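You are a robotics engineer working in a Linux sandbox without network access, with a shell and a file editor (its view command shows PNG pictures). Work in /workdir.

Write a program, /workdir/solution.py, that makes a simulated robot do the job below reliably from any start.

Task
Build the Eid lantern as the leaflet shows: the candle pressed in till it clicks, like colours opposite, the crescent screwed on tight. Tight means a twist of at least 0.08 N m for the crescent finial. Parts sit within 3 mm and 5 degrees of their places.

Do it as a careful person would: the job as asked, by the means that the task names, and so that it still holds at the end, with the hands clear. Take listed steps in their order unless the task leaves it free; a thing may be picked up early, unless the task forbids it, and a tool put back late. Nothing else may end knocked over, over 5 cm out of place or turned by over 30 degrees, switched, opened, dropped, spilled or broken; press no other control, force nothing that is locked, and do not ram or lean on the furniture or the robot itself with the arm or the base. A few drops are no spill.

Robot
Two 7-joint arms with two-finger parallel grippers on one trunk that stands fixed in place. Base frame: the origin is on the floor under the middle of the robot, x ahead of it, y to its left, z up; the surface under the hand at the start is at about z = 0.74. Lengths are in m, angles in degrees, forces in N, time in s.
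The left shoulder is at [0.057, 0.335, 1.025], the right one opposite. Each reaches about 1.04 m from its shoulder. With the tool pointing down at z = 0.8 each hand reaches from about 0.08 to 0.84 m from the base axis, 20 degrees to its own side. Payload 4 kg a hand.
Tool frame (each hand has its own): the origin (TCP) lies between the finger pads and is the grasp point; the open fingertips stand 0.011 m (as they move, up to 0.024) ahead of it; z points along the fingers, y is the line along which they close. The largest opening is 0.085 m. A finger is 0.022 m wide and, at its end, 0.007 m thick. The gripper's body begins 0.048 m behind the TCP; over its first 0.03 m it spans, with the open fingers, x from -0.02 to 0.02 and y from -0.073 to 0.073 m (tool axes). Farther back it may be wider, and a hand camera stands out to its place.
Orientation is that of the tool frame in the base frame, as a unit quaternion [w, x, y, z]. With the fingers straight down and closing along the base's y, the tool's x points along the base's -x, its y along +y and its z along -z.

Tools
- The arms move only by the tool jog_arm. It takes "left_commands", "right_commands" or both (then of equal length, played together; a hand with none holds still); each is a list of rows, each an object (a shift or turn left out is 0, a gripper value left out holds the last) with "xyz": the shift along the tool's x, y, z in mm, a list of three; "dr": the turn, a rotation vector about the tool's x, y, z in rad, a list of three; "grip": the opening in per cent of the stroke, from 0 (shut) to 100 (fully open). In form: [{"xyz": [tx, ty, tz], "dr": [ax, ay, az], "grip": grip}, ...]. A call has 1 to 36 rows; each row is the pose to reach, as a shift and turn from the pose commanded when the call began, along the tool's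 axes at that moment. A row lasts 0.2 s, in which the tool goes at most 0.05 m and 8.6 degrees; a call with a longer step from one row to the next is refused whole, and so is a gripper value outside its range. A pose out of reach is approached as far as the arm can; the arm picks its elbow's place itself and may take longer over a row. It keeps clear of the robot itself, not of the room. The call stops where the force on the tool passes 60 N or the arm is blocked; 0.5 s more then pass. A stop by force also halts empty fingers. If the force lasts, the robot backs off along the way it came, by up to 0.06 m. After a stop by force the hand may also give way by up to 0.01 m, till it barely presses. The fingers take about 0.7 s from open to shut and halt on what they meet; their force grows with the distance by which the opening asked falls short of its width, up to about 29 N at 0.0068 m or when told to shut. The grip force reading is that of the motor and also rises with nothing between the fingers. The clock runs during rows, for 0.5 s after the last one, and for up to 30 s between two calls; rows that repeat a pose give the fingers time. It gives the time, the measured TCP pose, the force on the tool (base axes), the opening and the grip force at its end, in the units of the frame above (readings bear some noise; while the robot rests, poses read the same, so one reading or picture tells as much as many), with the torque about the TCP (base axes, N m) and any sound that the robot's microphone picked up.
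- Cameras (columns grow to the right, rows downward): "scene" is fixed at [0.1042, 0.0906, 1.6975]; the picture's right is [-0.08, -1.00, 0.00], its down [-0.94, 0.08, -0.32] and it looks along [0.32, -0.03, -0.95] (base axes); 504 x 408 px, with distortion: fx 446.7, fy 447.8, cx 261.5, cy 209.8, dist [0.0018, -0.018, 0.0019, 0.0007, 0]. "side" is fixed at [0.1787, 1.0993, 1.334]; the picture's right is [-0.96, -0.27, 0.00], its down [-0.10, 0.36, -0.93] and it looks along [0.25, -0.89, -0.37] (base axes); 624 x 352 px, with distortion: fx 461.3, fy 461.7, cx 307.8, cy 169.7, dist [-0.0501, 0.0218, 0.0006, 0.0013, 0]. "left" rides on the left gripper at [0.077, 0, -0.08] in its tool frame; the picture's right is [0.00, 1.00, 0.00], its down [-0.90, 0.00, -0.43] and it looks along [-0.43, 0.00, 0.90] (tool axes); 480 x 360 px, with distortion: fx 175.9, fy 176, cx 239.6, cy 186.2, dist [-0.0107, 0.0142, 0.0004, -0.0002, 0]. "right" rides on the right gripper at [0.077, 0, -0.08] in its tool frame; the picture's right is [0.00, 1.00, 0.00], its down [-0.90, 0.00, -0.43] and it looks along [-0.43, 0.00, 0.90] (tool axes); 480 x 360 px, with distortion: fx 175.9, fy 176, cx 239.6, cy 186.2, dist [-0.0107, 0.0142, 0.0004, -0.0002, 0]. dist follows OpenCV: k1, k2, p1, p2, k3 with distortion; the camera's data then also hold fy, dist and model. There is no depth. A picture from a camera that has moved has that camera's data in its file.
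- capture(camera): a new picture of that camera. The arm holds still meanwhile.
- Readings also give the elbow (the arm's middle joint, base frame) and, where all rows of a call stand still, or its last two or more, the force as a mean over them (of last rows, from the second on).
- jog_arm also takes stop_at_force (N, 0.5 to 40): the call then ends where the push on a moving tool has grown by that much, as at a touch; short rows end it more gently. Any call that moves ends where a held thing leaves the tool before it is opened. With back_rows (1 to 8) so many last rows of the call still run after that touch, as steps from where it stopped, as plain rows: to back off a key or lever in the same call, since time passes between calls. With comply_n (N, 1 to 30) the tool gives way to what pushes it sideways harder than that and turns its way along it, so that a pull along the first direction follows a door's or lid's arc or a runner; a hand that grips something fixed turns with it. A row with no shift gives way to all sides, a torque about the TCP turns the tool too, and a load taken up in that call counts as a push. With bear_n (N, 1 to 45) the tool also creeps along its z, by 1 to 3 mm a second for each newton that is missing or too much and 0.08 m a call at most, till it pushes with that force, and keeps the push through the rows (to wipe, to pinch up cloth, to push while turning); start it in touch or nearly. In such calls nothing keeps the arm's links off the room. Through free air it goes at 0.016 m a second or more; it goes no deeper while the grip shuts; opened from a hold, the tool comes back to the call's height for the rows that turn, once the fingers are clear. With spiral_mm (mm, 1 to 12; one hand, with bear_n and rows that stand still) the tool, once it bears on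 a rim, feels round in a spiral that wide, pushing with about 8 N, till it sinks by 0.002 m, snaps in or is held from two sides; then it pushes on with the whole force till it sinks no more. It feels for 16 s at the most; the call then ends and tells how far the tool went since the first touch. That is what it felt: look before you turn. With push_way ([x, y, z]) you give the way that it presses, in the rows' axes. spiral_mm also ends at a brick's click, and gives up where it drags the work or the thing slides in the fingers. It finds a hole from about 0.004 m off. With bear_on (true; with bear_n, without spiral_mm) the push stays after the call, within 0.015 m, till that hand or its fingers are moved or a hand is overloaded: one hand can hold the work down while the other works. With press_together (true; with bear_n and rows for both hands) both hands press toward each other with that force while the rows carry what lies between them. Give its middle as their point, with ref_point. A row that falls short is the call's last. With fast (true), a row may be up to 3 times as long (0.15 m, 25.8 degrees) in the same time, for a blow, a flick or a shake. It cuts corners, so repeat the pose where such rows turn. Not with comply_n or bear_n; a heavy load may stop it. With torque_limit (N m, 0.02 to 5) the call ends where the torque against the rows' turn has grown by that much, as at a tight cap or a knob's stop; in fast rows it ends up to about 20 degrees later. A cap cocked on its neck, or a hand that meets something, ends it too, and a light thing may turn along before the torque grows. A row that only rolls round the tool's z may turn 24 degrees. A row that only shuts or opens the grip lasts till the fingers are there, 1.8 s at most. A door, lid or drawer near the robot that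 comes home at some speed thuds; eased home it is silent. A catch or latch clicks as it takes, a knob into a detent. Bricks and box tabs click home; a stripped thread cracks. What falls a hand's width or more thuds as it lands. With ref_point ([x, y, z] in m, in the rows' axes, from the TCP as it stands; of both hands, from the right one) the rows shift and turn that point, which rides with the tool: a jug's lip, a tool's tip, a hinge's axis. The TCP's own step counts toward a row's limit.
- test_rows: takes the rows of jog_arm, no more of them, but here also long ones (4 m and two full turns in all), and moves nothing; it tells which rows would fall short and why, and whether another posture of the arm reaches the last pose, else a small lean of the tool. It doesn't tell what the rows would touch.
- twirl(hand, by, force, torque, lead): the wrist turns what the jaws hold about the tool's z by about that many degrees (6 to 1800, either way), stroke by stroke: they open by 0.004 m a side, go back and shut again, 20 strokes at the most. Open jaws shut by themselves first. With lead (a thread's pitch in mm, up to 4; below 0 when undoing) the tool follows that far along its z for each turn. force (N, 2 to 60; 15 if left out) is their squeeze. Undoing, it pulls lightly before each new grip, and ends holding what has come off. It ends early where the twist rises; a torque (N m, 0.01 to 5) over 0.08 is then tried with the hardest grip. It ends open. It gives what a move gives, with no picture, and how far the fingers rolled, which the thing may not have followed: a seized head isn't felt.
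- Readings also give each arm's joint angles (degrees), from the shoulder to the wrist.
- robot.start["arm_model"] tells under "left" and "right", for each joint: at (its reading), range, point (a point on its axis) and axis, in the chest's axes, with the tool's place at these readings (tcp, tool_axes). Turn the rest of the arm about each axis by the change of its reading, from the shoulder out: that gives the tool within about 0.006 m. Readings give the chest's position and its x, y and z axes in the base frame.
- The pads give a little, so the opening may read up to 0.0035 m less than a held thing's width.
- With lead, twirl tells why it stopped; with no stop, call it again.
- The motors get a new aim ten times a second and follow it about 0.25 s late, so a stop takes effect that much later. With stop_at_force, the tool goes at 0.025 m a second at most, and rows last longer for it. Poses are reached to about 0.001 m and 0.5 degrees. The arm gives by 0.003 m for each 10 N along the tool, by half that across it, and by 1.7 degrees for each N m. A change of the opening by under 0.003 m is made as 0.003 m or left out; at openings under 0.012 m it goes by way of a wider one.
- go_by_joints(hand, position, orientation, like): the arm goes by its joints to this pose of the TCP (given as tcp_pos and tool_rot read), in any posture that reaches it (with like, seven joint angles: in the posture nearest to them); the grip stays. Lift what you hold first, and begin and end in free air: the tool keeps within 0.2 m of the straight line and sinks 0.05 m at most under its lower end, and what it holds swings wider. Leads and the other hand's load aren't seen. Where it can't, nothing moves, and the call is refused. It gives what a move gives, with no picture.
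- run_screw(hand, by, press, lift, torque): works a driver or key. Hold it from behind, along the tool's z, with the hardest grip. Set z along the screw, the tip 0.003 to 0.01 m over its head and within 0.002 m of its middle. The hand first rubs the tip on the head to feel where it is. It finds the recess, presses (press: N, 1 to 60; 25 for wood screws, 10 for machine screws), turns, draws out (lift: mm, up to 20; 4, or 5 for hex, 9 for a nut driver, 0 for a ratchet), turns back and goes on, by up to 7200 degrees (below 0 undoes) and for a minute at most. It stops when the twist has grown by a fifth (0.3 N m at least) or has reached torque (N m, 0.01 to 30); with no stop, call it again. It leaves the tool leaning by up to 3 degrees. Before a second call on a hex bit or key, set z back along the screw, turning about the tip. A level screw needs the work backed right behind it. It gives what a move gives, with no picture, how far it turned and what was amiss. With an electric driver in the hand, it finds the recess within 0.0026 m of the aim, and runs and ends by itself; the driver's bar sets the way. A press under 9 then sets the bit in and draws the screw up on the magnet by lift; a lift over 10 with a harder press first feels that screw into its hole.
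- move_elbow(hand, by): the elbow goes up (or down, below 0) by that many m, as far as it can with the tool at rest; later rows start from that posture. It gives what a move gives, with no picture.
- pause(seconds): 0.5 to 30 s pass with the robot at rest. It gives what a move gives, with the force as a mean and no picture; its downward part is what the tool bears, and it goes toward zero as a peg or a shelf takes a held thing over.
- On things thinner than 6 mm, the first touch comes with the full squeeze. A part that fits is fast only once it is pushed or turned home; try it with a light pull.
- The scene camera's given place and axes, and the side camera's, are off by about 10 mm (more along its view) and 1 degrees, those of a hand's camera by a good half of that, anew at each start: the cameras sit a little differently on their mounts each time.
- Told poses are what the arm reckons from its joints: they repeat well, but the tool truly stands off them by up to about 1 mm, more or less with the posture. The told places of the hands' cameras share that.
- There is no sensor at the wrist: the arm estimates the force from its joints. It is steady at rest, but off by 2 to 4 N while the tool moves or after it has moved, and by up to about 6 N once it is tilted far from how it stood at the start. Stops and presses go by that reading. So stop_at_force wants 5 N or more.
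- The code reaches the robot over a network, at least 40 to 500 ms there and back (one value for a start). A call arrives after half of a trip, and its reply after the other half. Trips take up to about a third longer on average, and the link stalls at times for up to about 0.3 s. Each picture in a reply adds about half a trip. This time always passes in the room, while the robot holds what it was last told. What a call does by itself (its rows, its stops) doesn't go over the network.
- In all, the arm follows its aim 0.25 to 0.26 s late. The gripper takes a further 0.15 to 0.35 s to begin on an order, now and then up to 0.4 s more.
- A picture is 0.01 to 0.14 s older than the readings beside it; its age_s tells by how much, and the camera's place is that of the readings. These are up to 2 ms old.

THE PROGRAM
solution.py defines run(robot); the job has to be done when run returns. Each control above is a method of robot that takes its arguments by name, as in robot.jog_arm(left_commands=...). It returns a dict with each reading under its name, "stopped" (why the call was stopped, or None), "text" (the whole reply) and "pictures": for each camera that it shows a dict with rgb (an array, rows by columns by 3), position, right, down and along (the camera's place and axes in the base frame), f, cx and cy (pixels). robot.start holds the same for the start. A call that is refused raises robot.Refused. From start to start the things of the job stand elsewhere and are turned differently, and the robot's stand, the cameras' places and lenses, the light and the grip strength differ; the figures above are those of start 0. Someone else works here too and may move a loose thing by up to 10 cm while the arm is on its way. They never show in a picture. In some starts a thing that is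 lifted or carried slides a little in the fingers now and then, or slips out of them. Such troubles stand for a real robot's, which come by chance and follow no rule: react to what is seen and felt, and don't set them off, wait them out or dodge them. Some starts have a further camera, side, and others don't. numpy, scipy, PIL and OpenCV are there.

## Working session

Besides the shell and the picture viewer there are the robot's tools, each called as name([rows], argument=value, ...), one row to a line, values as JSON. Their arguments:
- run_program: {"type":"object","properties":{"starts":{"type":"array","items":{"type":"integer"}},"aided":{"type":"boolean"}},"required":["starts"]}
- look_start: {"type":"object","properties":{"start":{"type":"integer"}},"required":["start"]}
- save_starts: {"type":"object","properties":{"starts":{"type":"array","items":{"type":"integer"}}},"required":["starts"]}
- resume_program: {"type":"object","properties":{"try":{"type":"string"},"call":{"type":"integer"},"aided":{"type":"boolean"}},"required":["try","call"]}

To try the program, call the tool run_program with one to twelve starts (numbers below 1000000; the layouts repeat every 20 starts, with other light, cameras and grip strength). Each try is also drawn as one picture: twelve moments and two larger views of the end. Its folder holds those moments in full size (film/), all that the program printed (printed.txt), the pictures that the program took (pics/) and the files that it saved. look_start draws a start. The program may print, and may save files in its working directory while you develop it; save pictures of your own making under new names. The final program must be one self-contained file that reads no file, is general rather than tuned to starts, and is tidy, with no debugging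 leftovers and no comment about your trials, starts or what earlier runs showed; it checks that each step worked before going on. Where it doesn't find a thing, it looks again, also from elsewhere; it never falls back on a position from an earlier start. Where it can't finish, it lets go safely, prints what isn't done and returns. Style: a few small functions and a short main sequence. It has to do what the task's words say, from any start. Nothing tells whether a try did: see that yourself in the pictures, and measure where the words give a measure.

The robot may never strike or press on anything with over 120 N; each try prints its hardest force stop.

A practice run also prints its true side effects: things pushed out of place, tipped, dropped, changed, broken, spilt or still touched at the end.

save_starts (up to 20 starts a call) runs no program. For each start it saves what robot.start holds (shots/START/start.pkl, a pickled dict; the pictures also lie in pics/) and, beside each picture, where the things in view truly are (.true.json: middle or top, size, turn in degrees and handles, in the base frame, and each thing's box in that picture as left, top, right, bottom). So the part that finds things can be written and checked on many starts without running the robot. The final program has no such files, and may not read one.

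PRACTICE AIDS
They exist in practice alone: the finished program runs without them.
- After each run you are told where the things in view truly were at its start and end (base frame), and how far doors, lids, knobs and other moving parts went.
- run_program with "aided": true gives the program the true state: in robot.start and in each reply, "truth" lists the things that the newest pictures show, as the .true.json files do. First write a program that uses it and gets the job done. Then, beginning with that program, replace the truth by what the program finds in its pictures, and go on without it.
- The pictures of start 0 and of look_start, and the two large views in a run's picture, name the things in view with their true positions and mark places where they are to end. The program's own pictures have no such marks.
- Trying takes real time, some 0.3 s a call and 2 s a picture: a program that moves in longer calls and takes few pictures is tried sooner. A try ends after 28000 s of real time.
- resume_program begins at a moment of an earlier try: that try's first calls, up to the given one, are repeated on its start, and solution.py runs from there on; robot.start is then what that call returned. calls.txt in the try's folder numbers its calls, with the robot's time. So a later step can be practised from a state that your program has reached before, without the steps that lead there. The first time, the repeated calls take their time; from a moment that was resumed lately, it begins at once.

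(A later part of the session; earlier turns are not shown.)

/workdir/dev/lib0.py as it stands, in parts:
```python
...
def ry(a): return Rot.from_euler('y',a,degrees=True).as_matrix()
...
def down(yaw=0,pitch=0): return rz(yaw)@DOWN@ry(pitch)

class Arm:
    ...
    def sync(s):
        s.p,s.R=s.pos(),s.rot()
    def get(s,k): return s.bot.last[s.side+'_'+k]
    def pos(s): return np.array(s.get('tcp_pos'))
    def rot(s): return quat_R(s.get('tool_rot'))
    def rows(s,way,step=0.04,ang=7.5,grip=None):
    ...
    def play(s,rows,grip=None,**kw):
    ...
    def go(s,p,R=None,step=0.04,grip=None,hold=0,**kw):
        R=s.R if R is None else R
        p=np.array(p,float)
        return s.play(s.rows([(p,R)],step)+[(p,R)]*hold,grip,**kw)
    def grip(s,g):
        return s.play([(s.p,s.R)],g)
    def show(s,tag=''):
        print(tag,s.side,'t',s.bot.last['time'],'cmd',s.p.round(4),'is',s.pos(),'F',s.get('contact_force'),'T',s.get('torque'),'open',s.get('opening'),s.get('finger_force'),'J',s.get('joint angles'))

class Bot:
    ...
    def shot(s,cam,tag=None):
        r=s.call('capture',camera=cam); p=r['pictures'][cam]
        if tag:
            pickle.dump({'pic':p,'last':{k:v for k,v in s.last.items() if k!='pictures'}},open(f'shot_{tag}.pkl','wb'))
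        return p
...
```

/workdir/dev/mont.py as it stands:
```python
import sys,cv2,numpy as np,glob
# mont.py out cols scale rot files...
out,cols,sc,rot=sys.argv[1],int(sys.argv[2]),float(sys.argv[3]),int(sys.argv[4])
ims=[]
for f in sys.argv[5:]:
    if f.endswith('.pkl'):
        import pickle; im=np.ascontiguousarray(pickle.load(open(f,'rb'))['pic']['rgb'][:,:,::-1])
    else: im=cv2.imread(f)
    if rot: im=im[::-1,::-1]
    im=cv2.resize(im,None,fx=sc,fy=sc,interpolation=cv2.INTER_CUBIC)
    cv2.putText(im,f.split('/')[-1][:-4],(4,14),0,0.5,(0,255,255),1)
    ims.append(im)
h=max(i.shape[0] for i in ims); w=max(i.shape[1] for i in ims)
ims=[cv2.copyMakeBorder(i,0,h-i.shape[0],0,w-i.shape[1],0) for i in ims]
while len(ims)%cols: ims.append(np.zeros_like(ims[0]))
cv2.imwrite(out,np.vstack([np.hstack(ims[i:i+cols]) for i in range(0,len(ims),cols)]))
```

View /workdir/v/a.png

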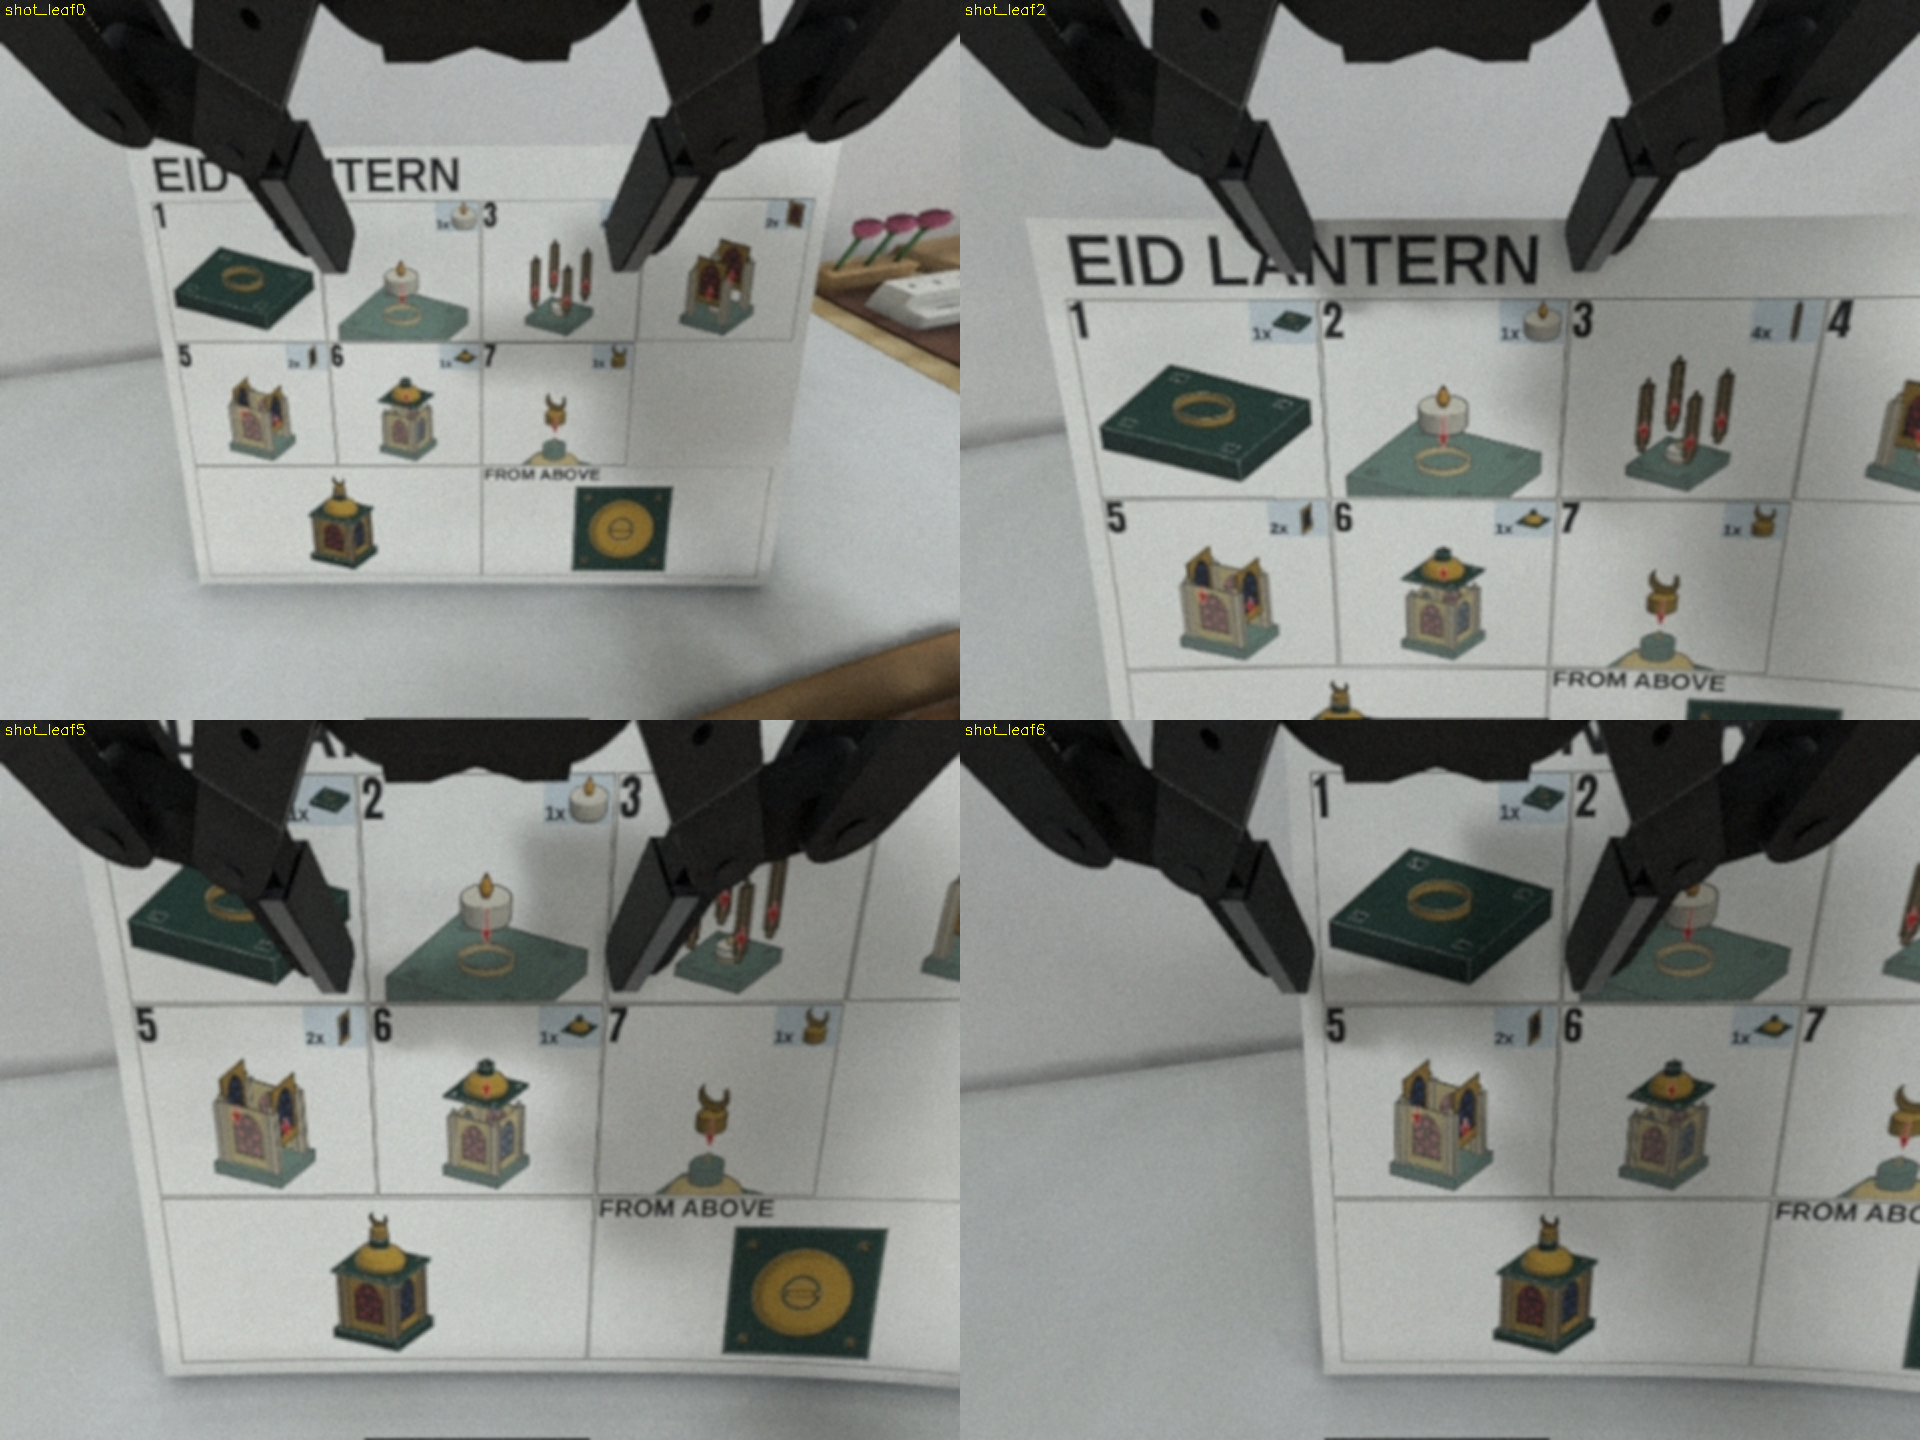

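View /workdir/runs/002_start0/film.png

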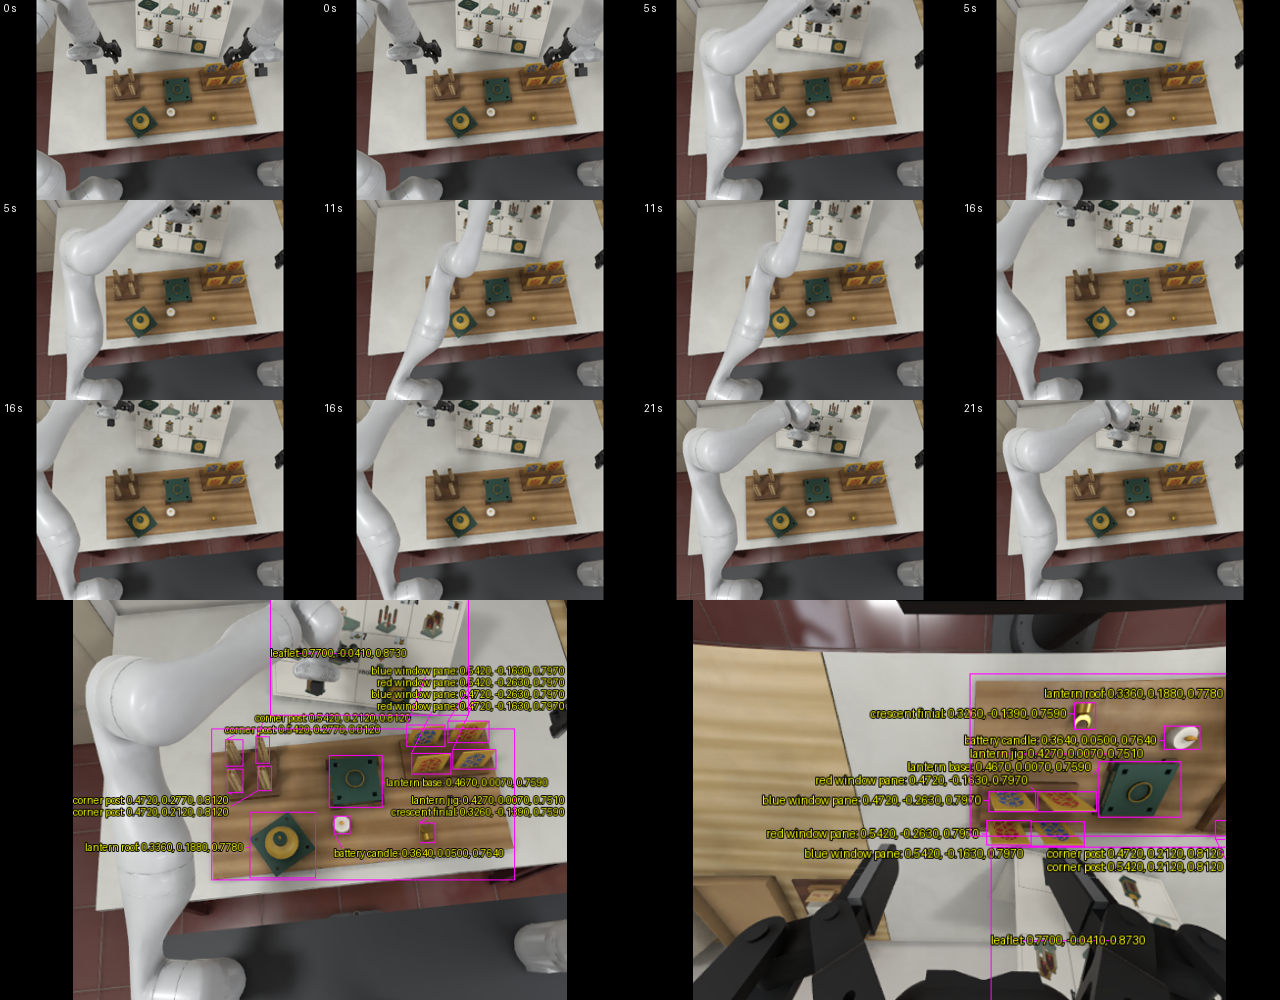

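```bash
cd /workdir; cat > dev/e2.py <<'E'
def cam_pose(target,dist,yaw,pitch,up=15):
    R=down(yaw,pitch)
    a=R@ry(up)@np.array([-0.43,0,0.9]); a/=np.linalg.norm(a)
    c=np.array(target)-a*dist
    return c-R@np.array([0.077,0,-0.08]),R
def run(robot):
    b=Bot(robot); L,R=b.L,b.Rr
    def see(A,tag,t,d,yaw,pitch,up=10):
        p,Rm=cam_pose(t,d,yaw,pitch,up)
        hi=max(p[2],0.97)
        q=A.p.copy(); q[2]=max(q[2],0.97)
        way=[(q,A.R),(np.array([p[0],p[1],hi]),Rm),(p,Rm)]
        A.play(A.rows(way)); A.show(tag)
        if np.linalg.norm(A.pos()-A.p)>0.004: A.sync(); print('short')
        b.shot(A.side,tag)
    R.go([0.45,-0.3,1.05],down(0))
    base=[0.467,0.007,0.764]
    see(L,'base0',base,0.15,0,0,15)
    see(L,'base1',base,0.14,-30,-20,10)
    see(L,'base2',base,0.15,0,15,10)
    see(L,'post0',[0.472,0.212,0.876],0.11,0,0,10)
    see(L,'post1',[0.472,0.212,0.85],0.15,-20,-25,20)
    see(L,'roof0',[0.336,0.188,0.79],0.14,-30,0,15)
    see(L,'roof1',[0.336,0.188,0.79],0.14,-60,-25,10)
    see(L,'cand0',[0.364,0.05,0.77],0.13,-30,0,10)
    L.go([0.45,0.3,1.05],down(0))
    see(R,'fin0',[0.326,-0.139,0.759],0.13,0,0,15)
    see(R,'fin1',[0.326,-0.139,0.759],0.13,45,0,10)
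    see(R,'fin2',[0.326,-0.139,0.759],0.13,-60,-10,10)
    see(R,'pane0',[0.472,-0.163,0.83],0.15,0,0,15)
    see(R,'pane1',[0.472,-0.163,0.82],0.17,0,-25,20)
    b.shot('side','side'); b.shot('scene','scene')
E
cat dev/lib0.py dev/e2.py > solution.py; python3 -c "
exec(open('solution.py').read())
for a in [([0.467,0.007,0.764],0.15,0,0,15),([0.467,0.007,0.764],0.14,-30,-20,10),([0.467,0.007,0.764],0.15,0,15,10),([0.472,0.212,0.876],0.11,0,0,10),([0.472,0.212,0.85],0.15,-20,-25,20),([0.336,0.188,0.79],0.14,-60,-25,10),([0.326,-0.139,0.759],0.13,0,0,15),([0.472,-0.163,0.83],0.15,0,0,15),([0.472,-0.163,0.82],0.17,0,-25,20)]:
  print(a,cam_pose(*a)[0])"
```

```text
([0.467, 0.007, 0.764], 0.15, 0, 0, 15) [0.51656832 0.007      0.83147035]
([0.467, 0.007, 0.764], 0.14, -30, -20, 10) [ 0.48288731 -0.00217254  0.82908317]
([0.467, 0.007, 0.764], 0.15, 0, 15, 10) [0.51926379 0.007      0.81679027]
([0.472, 0.212, 0.876], 0.11, 0, 0, 10) [0.51953453 0.212      0.90198012]
([0.472, 0.212, 0.85], 0.15, -20, -25, 20) [0.49772877 0.2026355  0.93923159]
([0.336, 0.188, 0.79], 0.14, -60, -25, 10) [0.34230145 0.17708557 0.85643439]
([0.326, -0.139, 0.759], 0.13, 0, 0, 15) [ 0.37922587 -0.139       0.80680763]
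([0.472, -0.163, 0.83], 0.15, 0, 0, 15) [ 0.52156832 -0.163       0.89747035]
([0.472, -0.163, 0.82], 0.17, 0, -25, 20) [ 0.48921796 -0.163       0.92645754]
```

run_program(starts=[0], aided=true)

```text
start 0: the program ran to its end; ended at 50 s after 30 calls; force stops 0; side effects: none; picture: runs/003_start0/film.png
truly, at the start (base frame, m): corner post middle [0.472, 0.277, 0.812], turned -90.0 degrees; corner post middle [0.472, 0.212, 0.812], turned -90.0 degrees; corner post middle [0.542, 0.277, 0.812], turned -90.0 degrees; corner post middle [0.542, 0.212, 0.812], turned -90.0 degrees; red window pane middle [0.472, -0.163, 0.797], turned -90.0 degrees; blue window pane middle [0.472, -0.263, 0.797], turned -90.0 degrees; red window pane middle [0.542, -0.263, 0.797], turned -90.0 degrees; blue window pane middle [0.542, -0.163, 0.797], turned -90.0 degrees; lantern roof middle [0.336, 0.188, 0.778], turned 121.0 degrees; battery candle middle [0.364, 0.05, 0.764], turned 23.0 degrees; crescent finial middle [0.326, -0.139, 0.759], turned 94.0 degrees; lantern jig middle [0.427, 0.007, 0.751], turned -90.0 degrees; lantern base middle [0.467, 0.007, 0.759], turned -90.0 degrees; leaflet middle [0.77, -0.041, 0.873], turned -104.0 degrees
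truly, at the end (base frame, m): corner post middle [0.472, 0.277, 0.812], turned -90.0 degrees; corner post middle [0.472, 0.212, 0.812], turned -90.0 degrees; corner post middle [0.542, 0.277, 0.812], turned -90.0 degrees; corner post middle [0.542, 0.212, 0.812], turned -90.0 degrees; red window pane middle [0.472, -0.163, 0.797], turned -90.0 degrees; blue window pane middle [0.472, -0.263, 0.797], turned -90.0 degrees; red window pane middle [0.542, -0.263, 0.797], turned -90.0 degrees; blue window pane middle [0.542, -0.163, 0.797], turned -90.0 degrees; lantern roof middle [0.336, 0.188, 0.778], turned 121.0 degrees; battery candle middle [0.364, 0.05, 0.764], turned 23.0 degrees; crescent finial middle [0.326, -0.139, 0.759], turned 94.0 degrees; lantern base middle [0.467, 0.007, 0.759], turned -90.0 degrees; lantern jig middle [0.427, 0.007, 0.751], turned -90.0 degrees; leaflet middle [0.77, -0.041, 0.873], turned -104.0 degrees
base0 left t 4.4 cmd [0.5166 0.007  0.8315] is [0.5168 0.0056 0.8316] F [-2.2, 0.1, 1.1] T [0.13, -0.25, -0.02] open 0.0853 0.1 J [14.1, 53.2, -42.0, 77.7, 37.0, 63.1, 118.6]
base1 left t 8.5 cmd [ 0.4829 -0.0022  0.8291] is [ 0.4837 -0.0022  0.8291] F [-0.3, 0.3, 1.1] T [0.08, -0.03, -0.05] open 0.0853 0.0 J [14.3, 42.2, -39.2, 106.2, 62.5, 32.9, 116.6]
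base2 left t 12.4 cmd [0.5193 0.007  0.8168] is [0.5201 0.007  0.8166] F [-0.2, 0.3, 0.8] T [-0.02, -0.15, -0.07] open 0.0853 0.1 J [13.6, 63.6, -43.9, 59.8, 28.9, 79.9, 129.9]
post0 left t 15.6 cmd [0.5195 0.212  0.902 ] is [0.5196 0.2118 0.9014] F [0.1, 0.9, 0.9] T [0.01, -0.07, -0.03] open 0.0853 0.1 J [-14.9, 40.0, -48.6, 92.0, 32.5, 63.3, 137.8]
post1 left t 18.0 cmd [0.4977 0.2026 0.9392] is [0.4982 0.2017 0.9398] F [0.4, 1.5, 1.9] T [0.03, 0.19, -0.16] open 0.0853 0.0 J [-28.8, 22.4, -55.8, 118.5, 41.7, 28.3, 145.6]
roof0 left t 20.6 cmd [0.3805 0.1623 0.8476] is [0.3812 0.1623 0.8481] F [0.7, 2.0, 2.5] T [-0.1, 0.02, -0.07] open 0.0853 0.3 J [-10.3, 36.4, -54.4, 117.2, 40.6, 47.7, 141.8]
roof1 left t 24.1 cmd [0.3423 0.1771 0.8564] is [0.3429 0.1764 0.8564] F [-1.6, 0.9, 2.0] T [0.13, -0.22, 0.05] open 0.0853 0.2 J [-43.5, 42.2, -79.5, 142.5, 83.3, 26.8, 139.3]
cand0 left t 27.6 cmd [0.4005 0.0289 0.8152] is [0.4009 0.0282 0.8152] F [-0.4, 1.3, 1.8] T [-0.06, -0.08, 0.08] open 0.0853 0.1 J [7.6, 51.6, -57.1, 101.3, 51.3, 57.3, 124.9]
fin0 right t 33.3 cmd [ 0.3792 -0.139   0.8068] is [ 0.3779 -0.1388  0.8058] F [1.8, -2.1, -0.7] T [0.18, 0.43, 0.06] open 0.0853 0.0 J [6.2, 36.0, -34.5, 118.3, 34.2, 36.2, 115.8]
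fin1 right t 37.6 cmd [ 0.3558 -0.1092  0.8042] is [ 0.3547 -0.1098  0.8039] F [0.6, 1.1, -2.1] T [-0.16, 0.4, 0.01] open 0.0853 0.2 J [6.2, 39.0, -43.6, 119.0, 43.5, 39.2, 145.9]
fin2 right t 43.1 cmd [ 0.3428 -0.1682  0.8109] is [ 0.342  -0.1689  0.811 ] F [0.7, 0.0, -0.2] T [-0.01, 0.13, 0.05] open 0.0853 0.0 J [20.1, 30.2, -25.3, 126.1, 40.3, 35.8, 42.2]
pane0 right t 46.9 cmd [ 0.5216 -0.163   0.8975] is [ 0.5219 -0.1634  0.8967] F [0.0, -0.9, -1.8] T [-0.05, 0.1, 0.08] open 0.0853 0.0 J [-6.1, 40.3, -43.5, 89.4, 30.1, 62.4, 135.4]
pane1 right t 49.4 cmd [ 0.4892 -0.163   0.9265] is [ 0.4888 -0.1632  0.9264] F [3.5, -0.3, 0.7] T [-0.11, 0.58, 0.03] open 0.0853 0.1 J [0.3, 20.7, -36.9, 117.3, 50.2, 34.3, 107.1]
```

```bash
cd /workdir; r=runs/003_start0; python3 dev/mont.py v/a.png 2 2 1 $r/shot_{base0,base1,post0,post1}.pkl; python3 dev/mont.py v/b.png 2 2 1 $r/shot_{roof0,roof1,cand0,fin0}.pkl;  python3 dev/mont.py v/c.png 2 2 1 $r/shot_{fin1,fin2,pane0,pane1}.pkl
```

```text
(no output)
```

View /workdir/v/a.png

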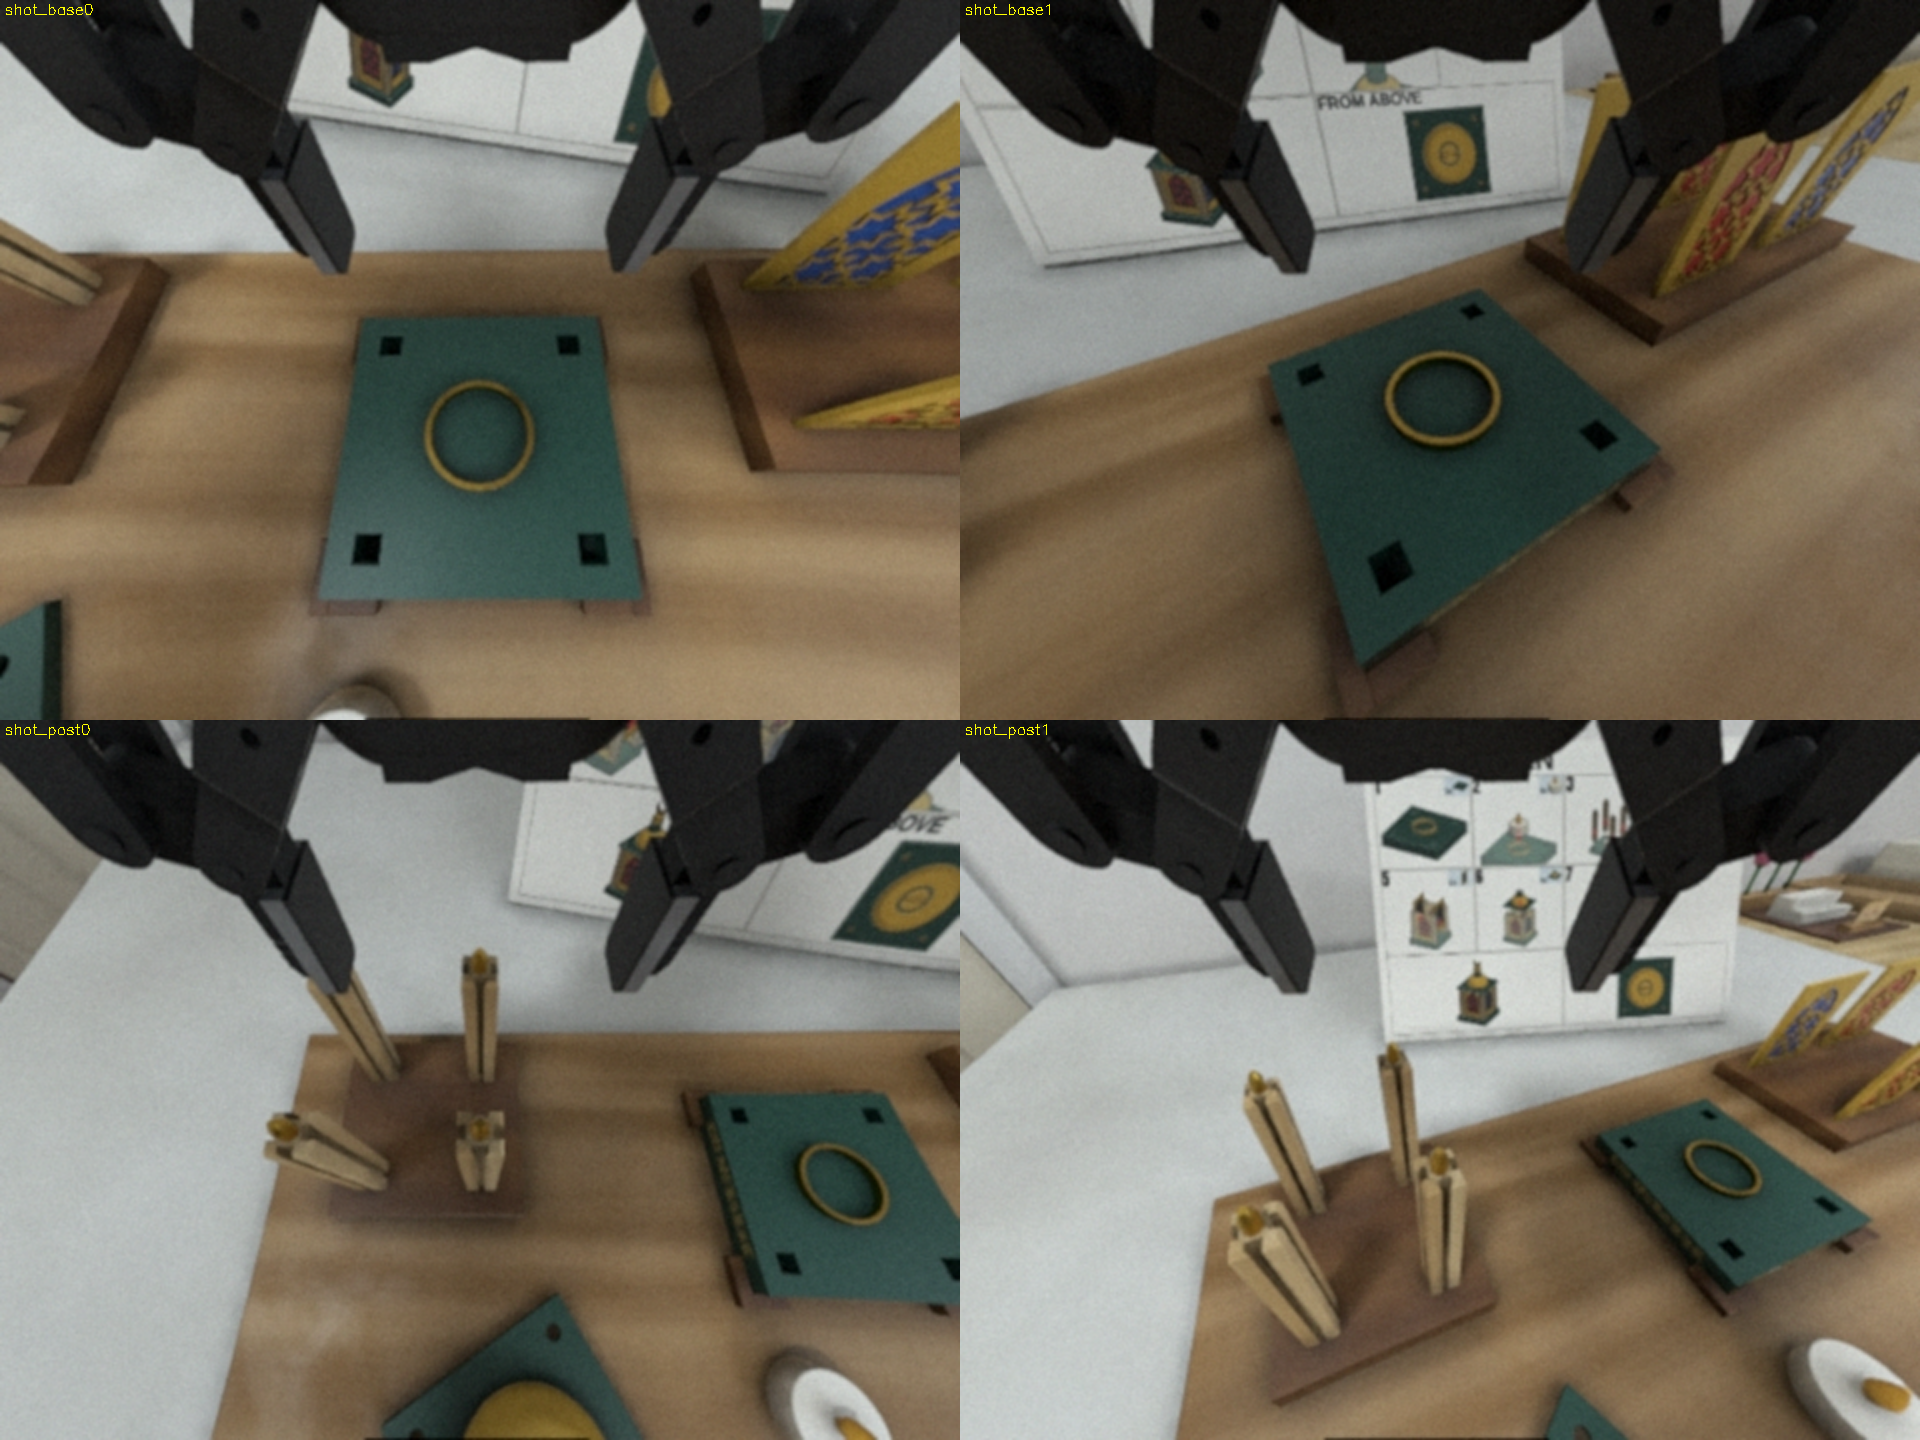

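View /workdir/v/b.png

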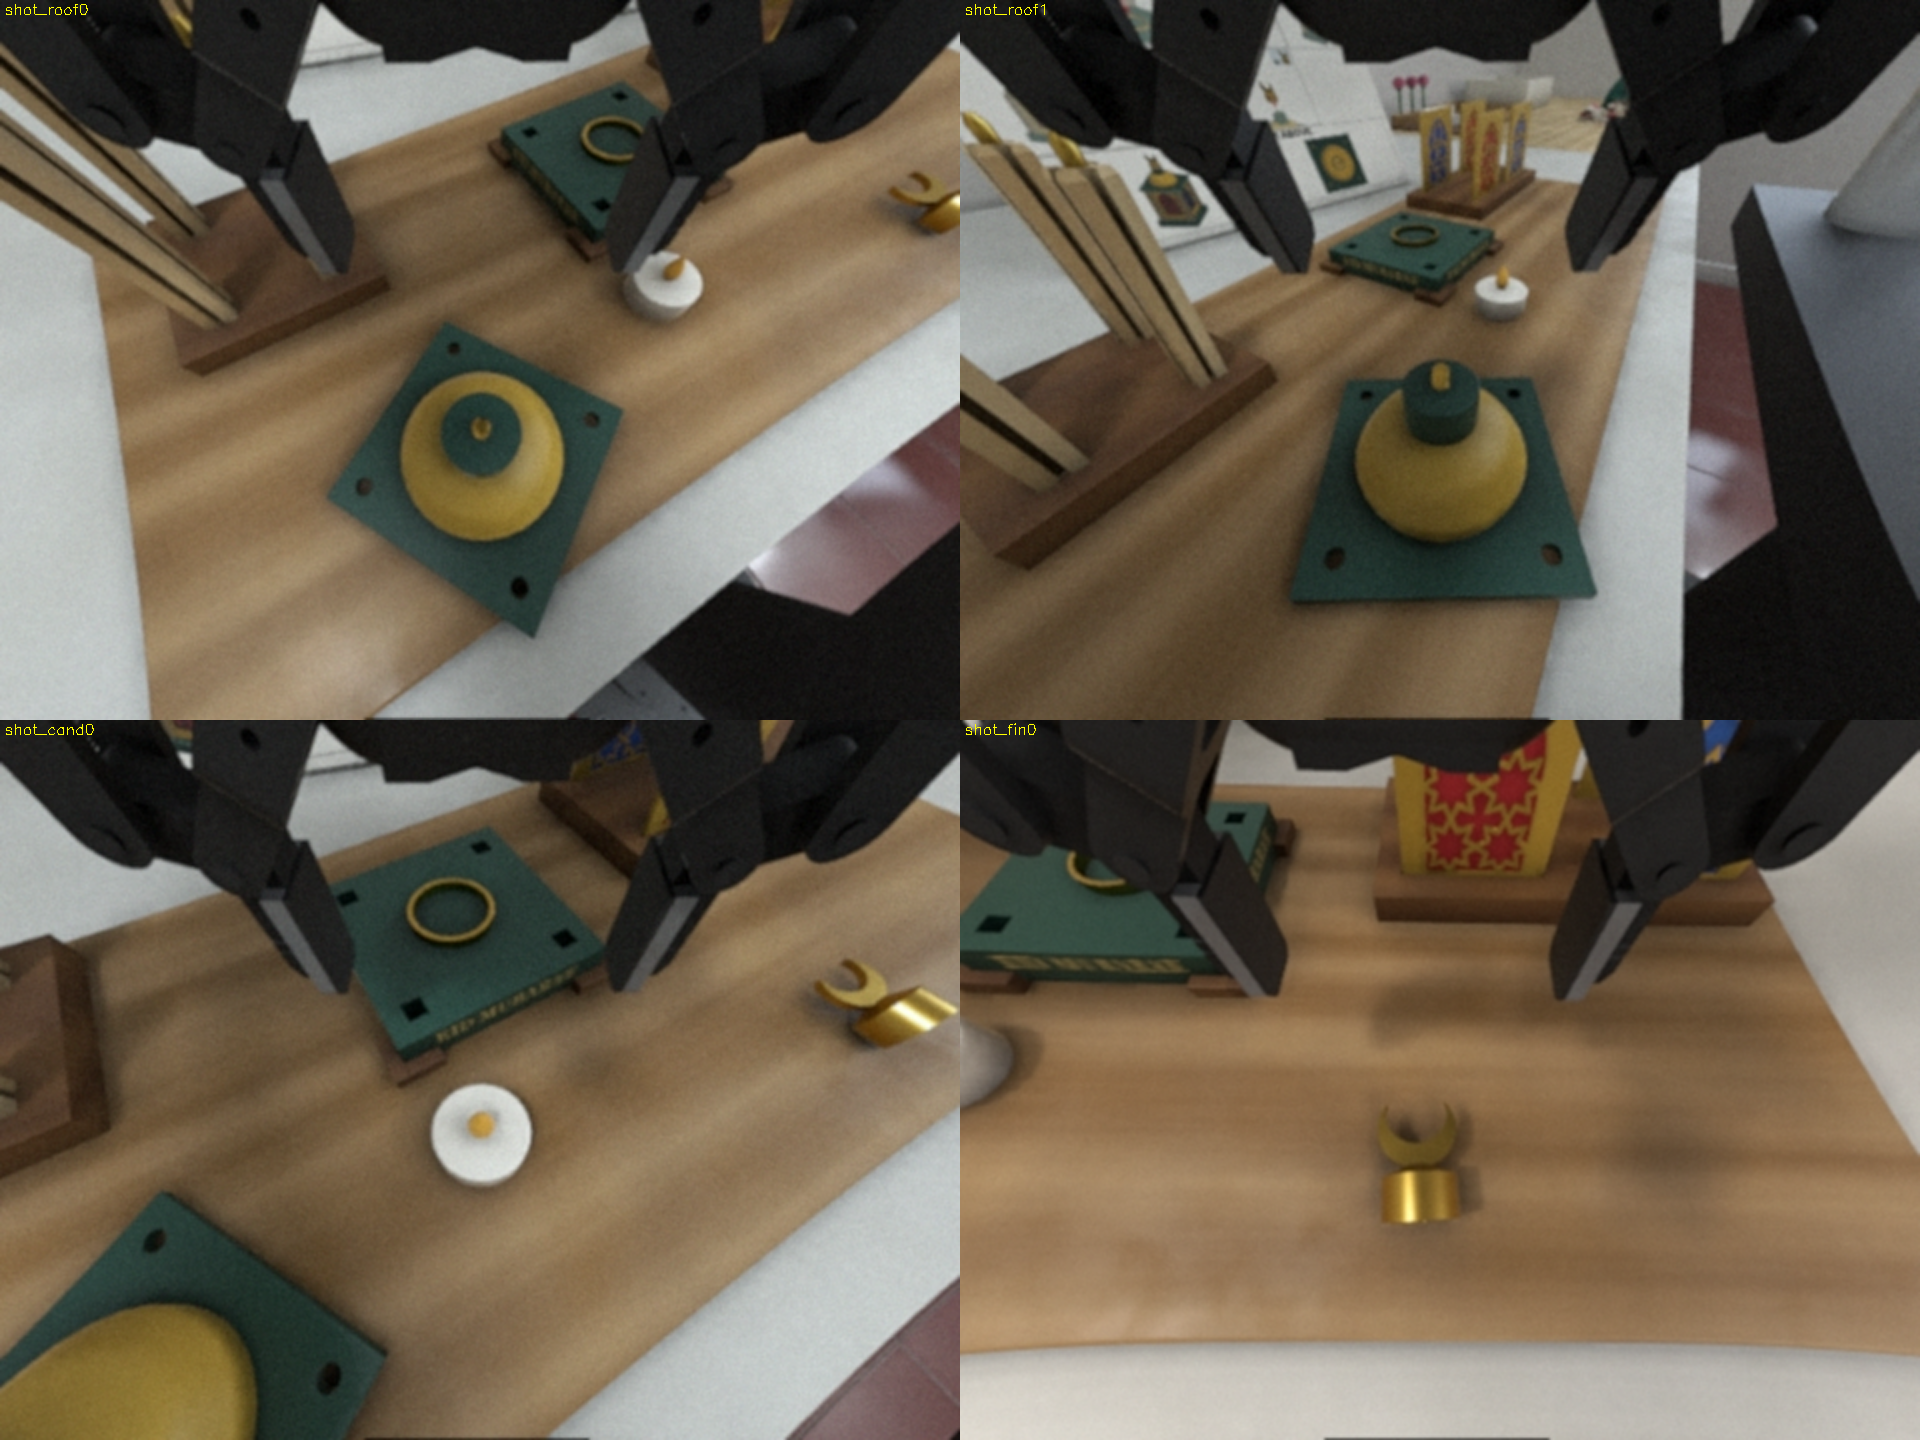

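View /workdir/v/c.png

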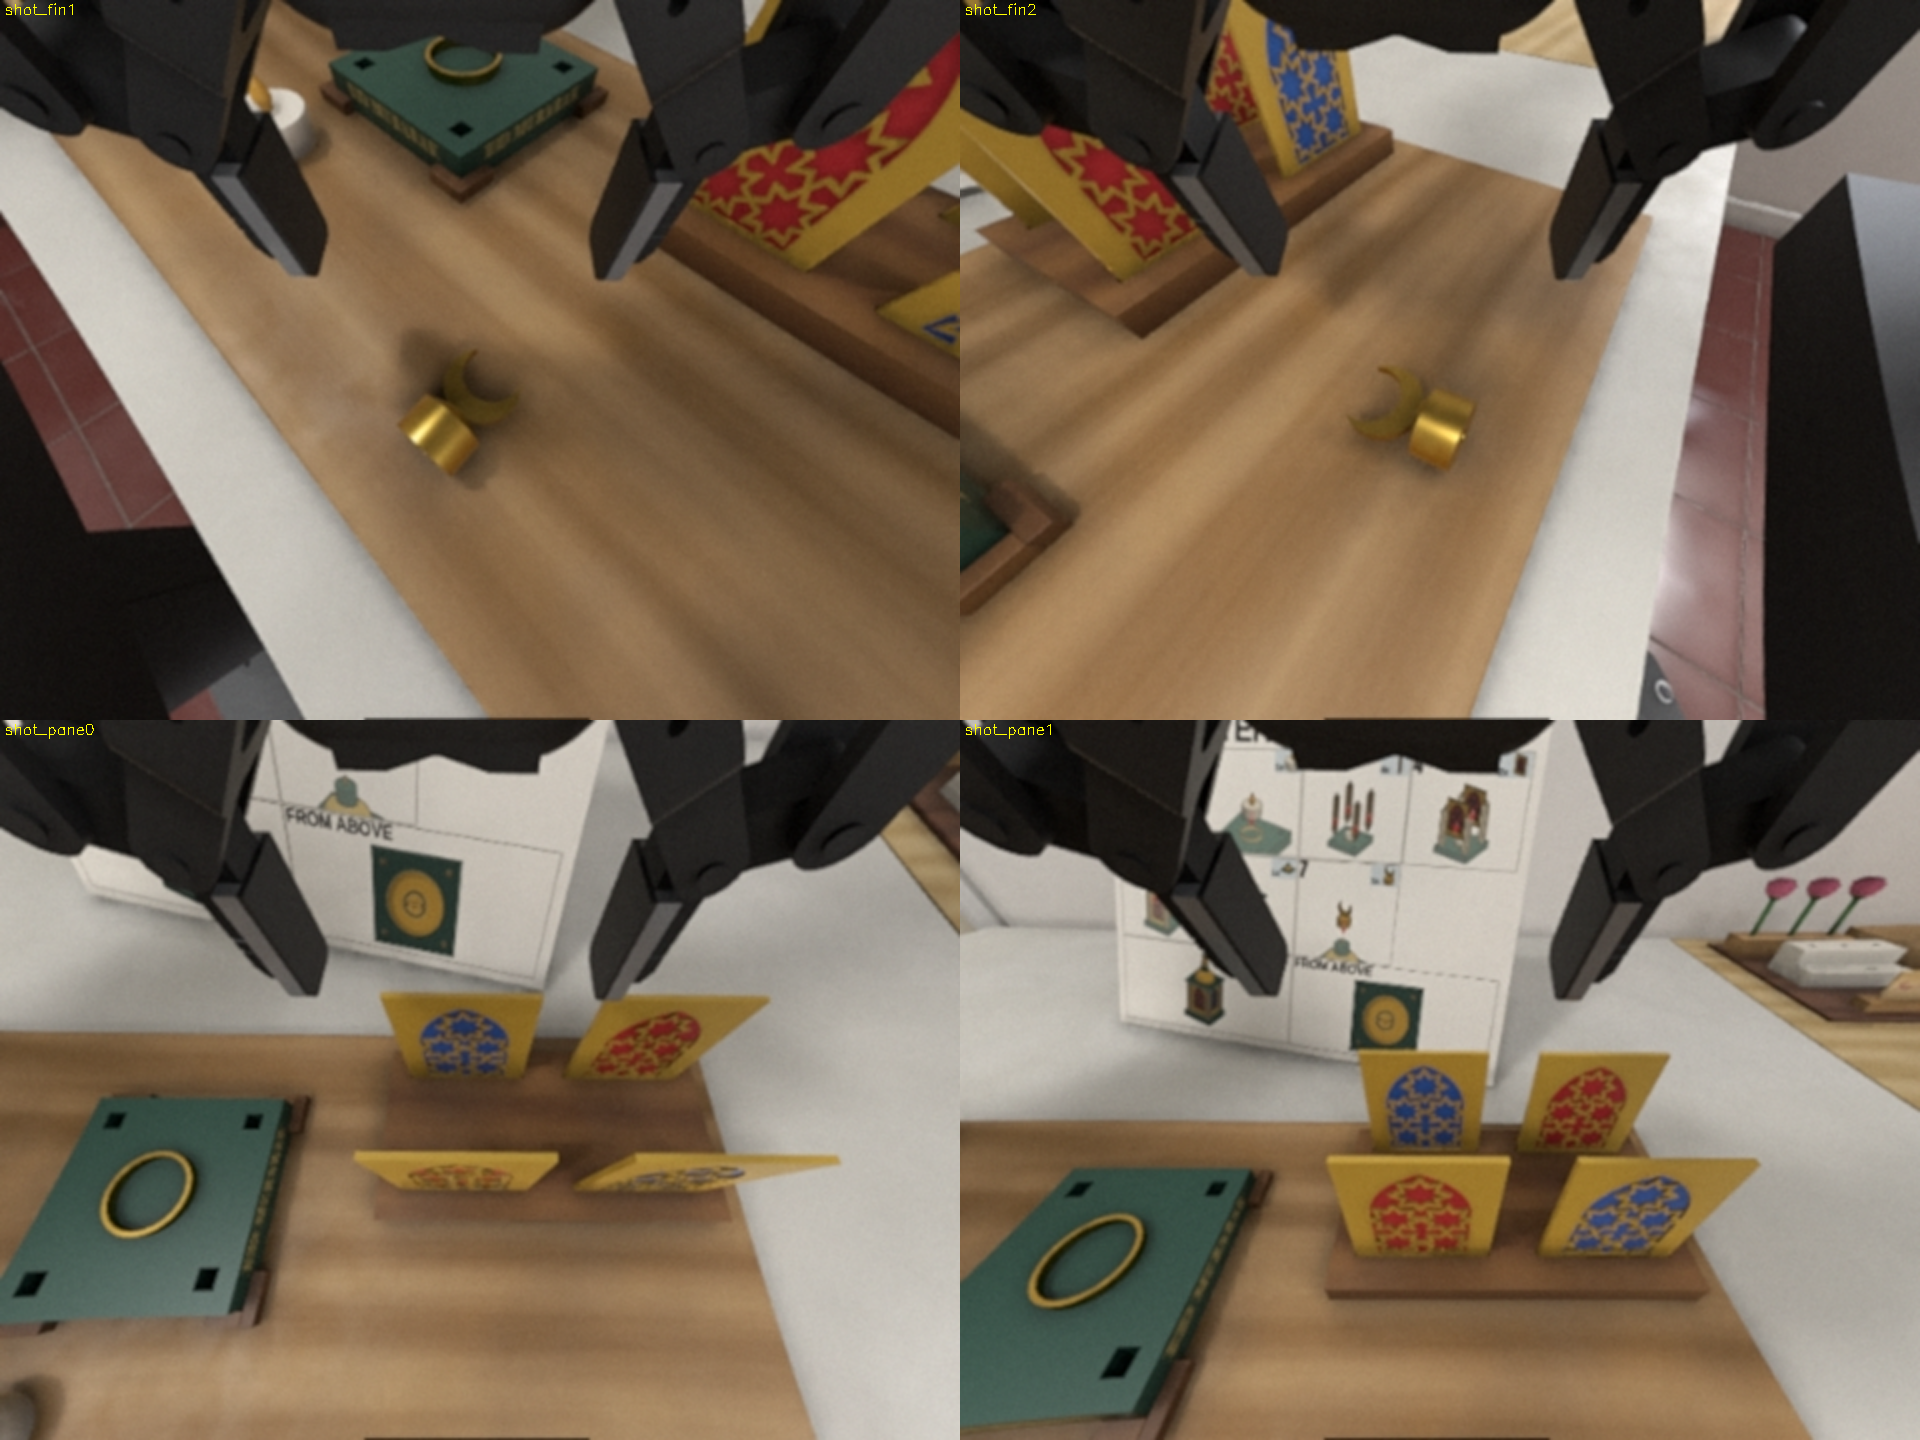

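```bash
cd /workdir; cat >> dev/lib0.py <<'E'

def things(b,name):
    return [t for t in b.last['truth'] if name in t['name']]
def brief(r):
    return ' | '.join(l for l in r['text'].split('\n') if not l.startswith(('left_','right_','chest','time','left j','right j')))
def settle(A,p,R,n=4,tol=0.00025,verbose=False):
    for i in range(n):
        e=p-A.pos(); dr=Rot.from_matrix(R@A.rot().T).as_rotvec()
        if verbose: print('   err',(e*1000).round(1),np.degrees(dr).round(2))
        if np.linalg.norm(e)<tol and np.linalg.norm(dr)<0.003: break
        A.play([(A.p+e,Rot.from_rotvec(dr).as_matrix()@A.R)])
E
cat > dev/e3.py <<'E'
def run(robot):
    b=Bot(robot); L,R=b.L,b.Rr
    base=np.array(things(b,'base')[0]['centre']); c=np.array(things(b,'candle')[0]['centre'])
    posts=sorted([np.array(t['centre']) for t in things(b,'post')],key=lambda p:(p[1],p[0]))
    L.go([0.4,0.35,1.05])
    Y=down(0)
    R.go([c[0],c[1],0.95],Y,grip=70); R.go([c[0],c[1],0.80],Y); 
    p=np.array([c[0],c[1],0.778]); R.go(p,Y,step=0.01); settle(R,p,Y,verbose=True); b.shot('right','c0')
    R.grip(0); R.show('grip'); b.shot('right','c1')
    R.go([c[0],c[1],0.83],Y); R.show('lift'); p=np.array([base[0],base[1],0.81])
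    R.go(p+[0,0,0.02],Y); R.go(p,Y); settle(R,p,Y,verbose=True); b.shot('right','c2'); print(things(b,'candle')); R.show()
    for i in range(14):
        r=R.go(R.p-[0,0,0.0015]); R.show('press'); print(brief(r))
        if R.get('contact_force')[2]>35: break
    b.shot('right','c3'); print(things(b,'candle'))
    R.grip(70); R.go([base[0],base[1],0.9],Y); b.shot('right','c4'); print(things(b,'candle'))
    R.go([0.45,-0.25,1.0],Y)
    for k,(q,(sx,sy)) in enumerate(zip(posts,[(1,-1),(-1,-1),(1,1),(-1,1)])):
        L.go([q[0],q[1],0.93],Y,grip=40)
        p=np.array([q[0],q[1],0.855]); L.go(p,Y,step=0.02); settle(L,p,Y,verbose=True); L.show('at'); b.shot('left',f'p{k}a')
        L.grip(0); L.show('grip')
        L.go(p+[0,0,0.03],step=0.01); L.show('lift'); L.go(p+[0,0,0.145]); b.shot('left',f'p{k}b')
        p=np.array([base[0]+0.04*sx,base[1]+0.04*sy,0.877])
        L.go(p+[0,0,0.1]); L.go(p,Y,step=0.03); settle(L,p,Y,verbose=True); b.shot('left',f'p{k}c');L.show(); print(things(b,'post'))
        if k==0: b.shot('side','side1')
        for i in range(12):
            r=L.go(L.p-[0,0,0.002]); L.show('press'); print(brief(r))
            if L.get('contact_force')[2]>15: break
        b.shot('left',f'p{k}d')
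        L.grip(40); L.go(p+[0,0,0.06]); b.shot('left',f'p{k}e');print(things(b,'post'))
E
cat dev/lib0.py dev/e3.py > solution.py
```

```text
(no output)
```

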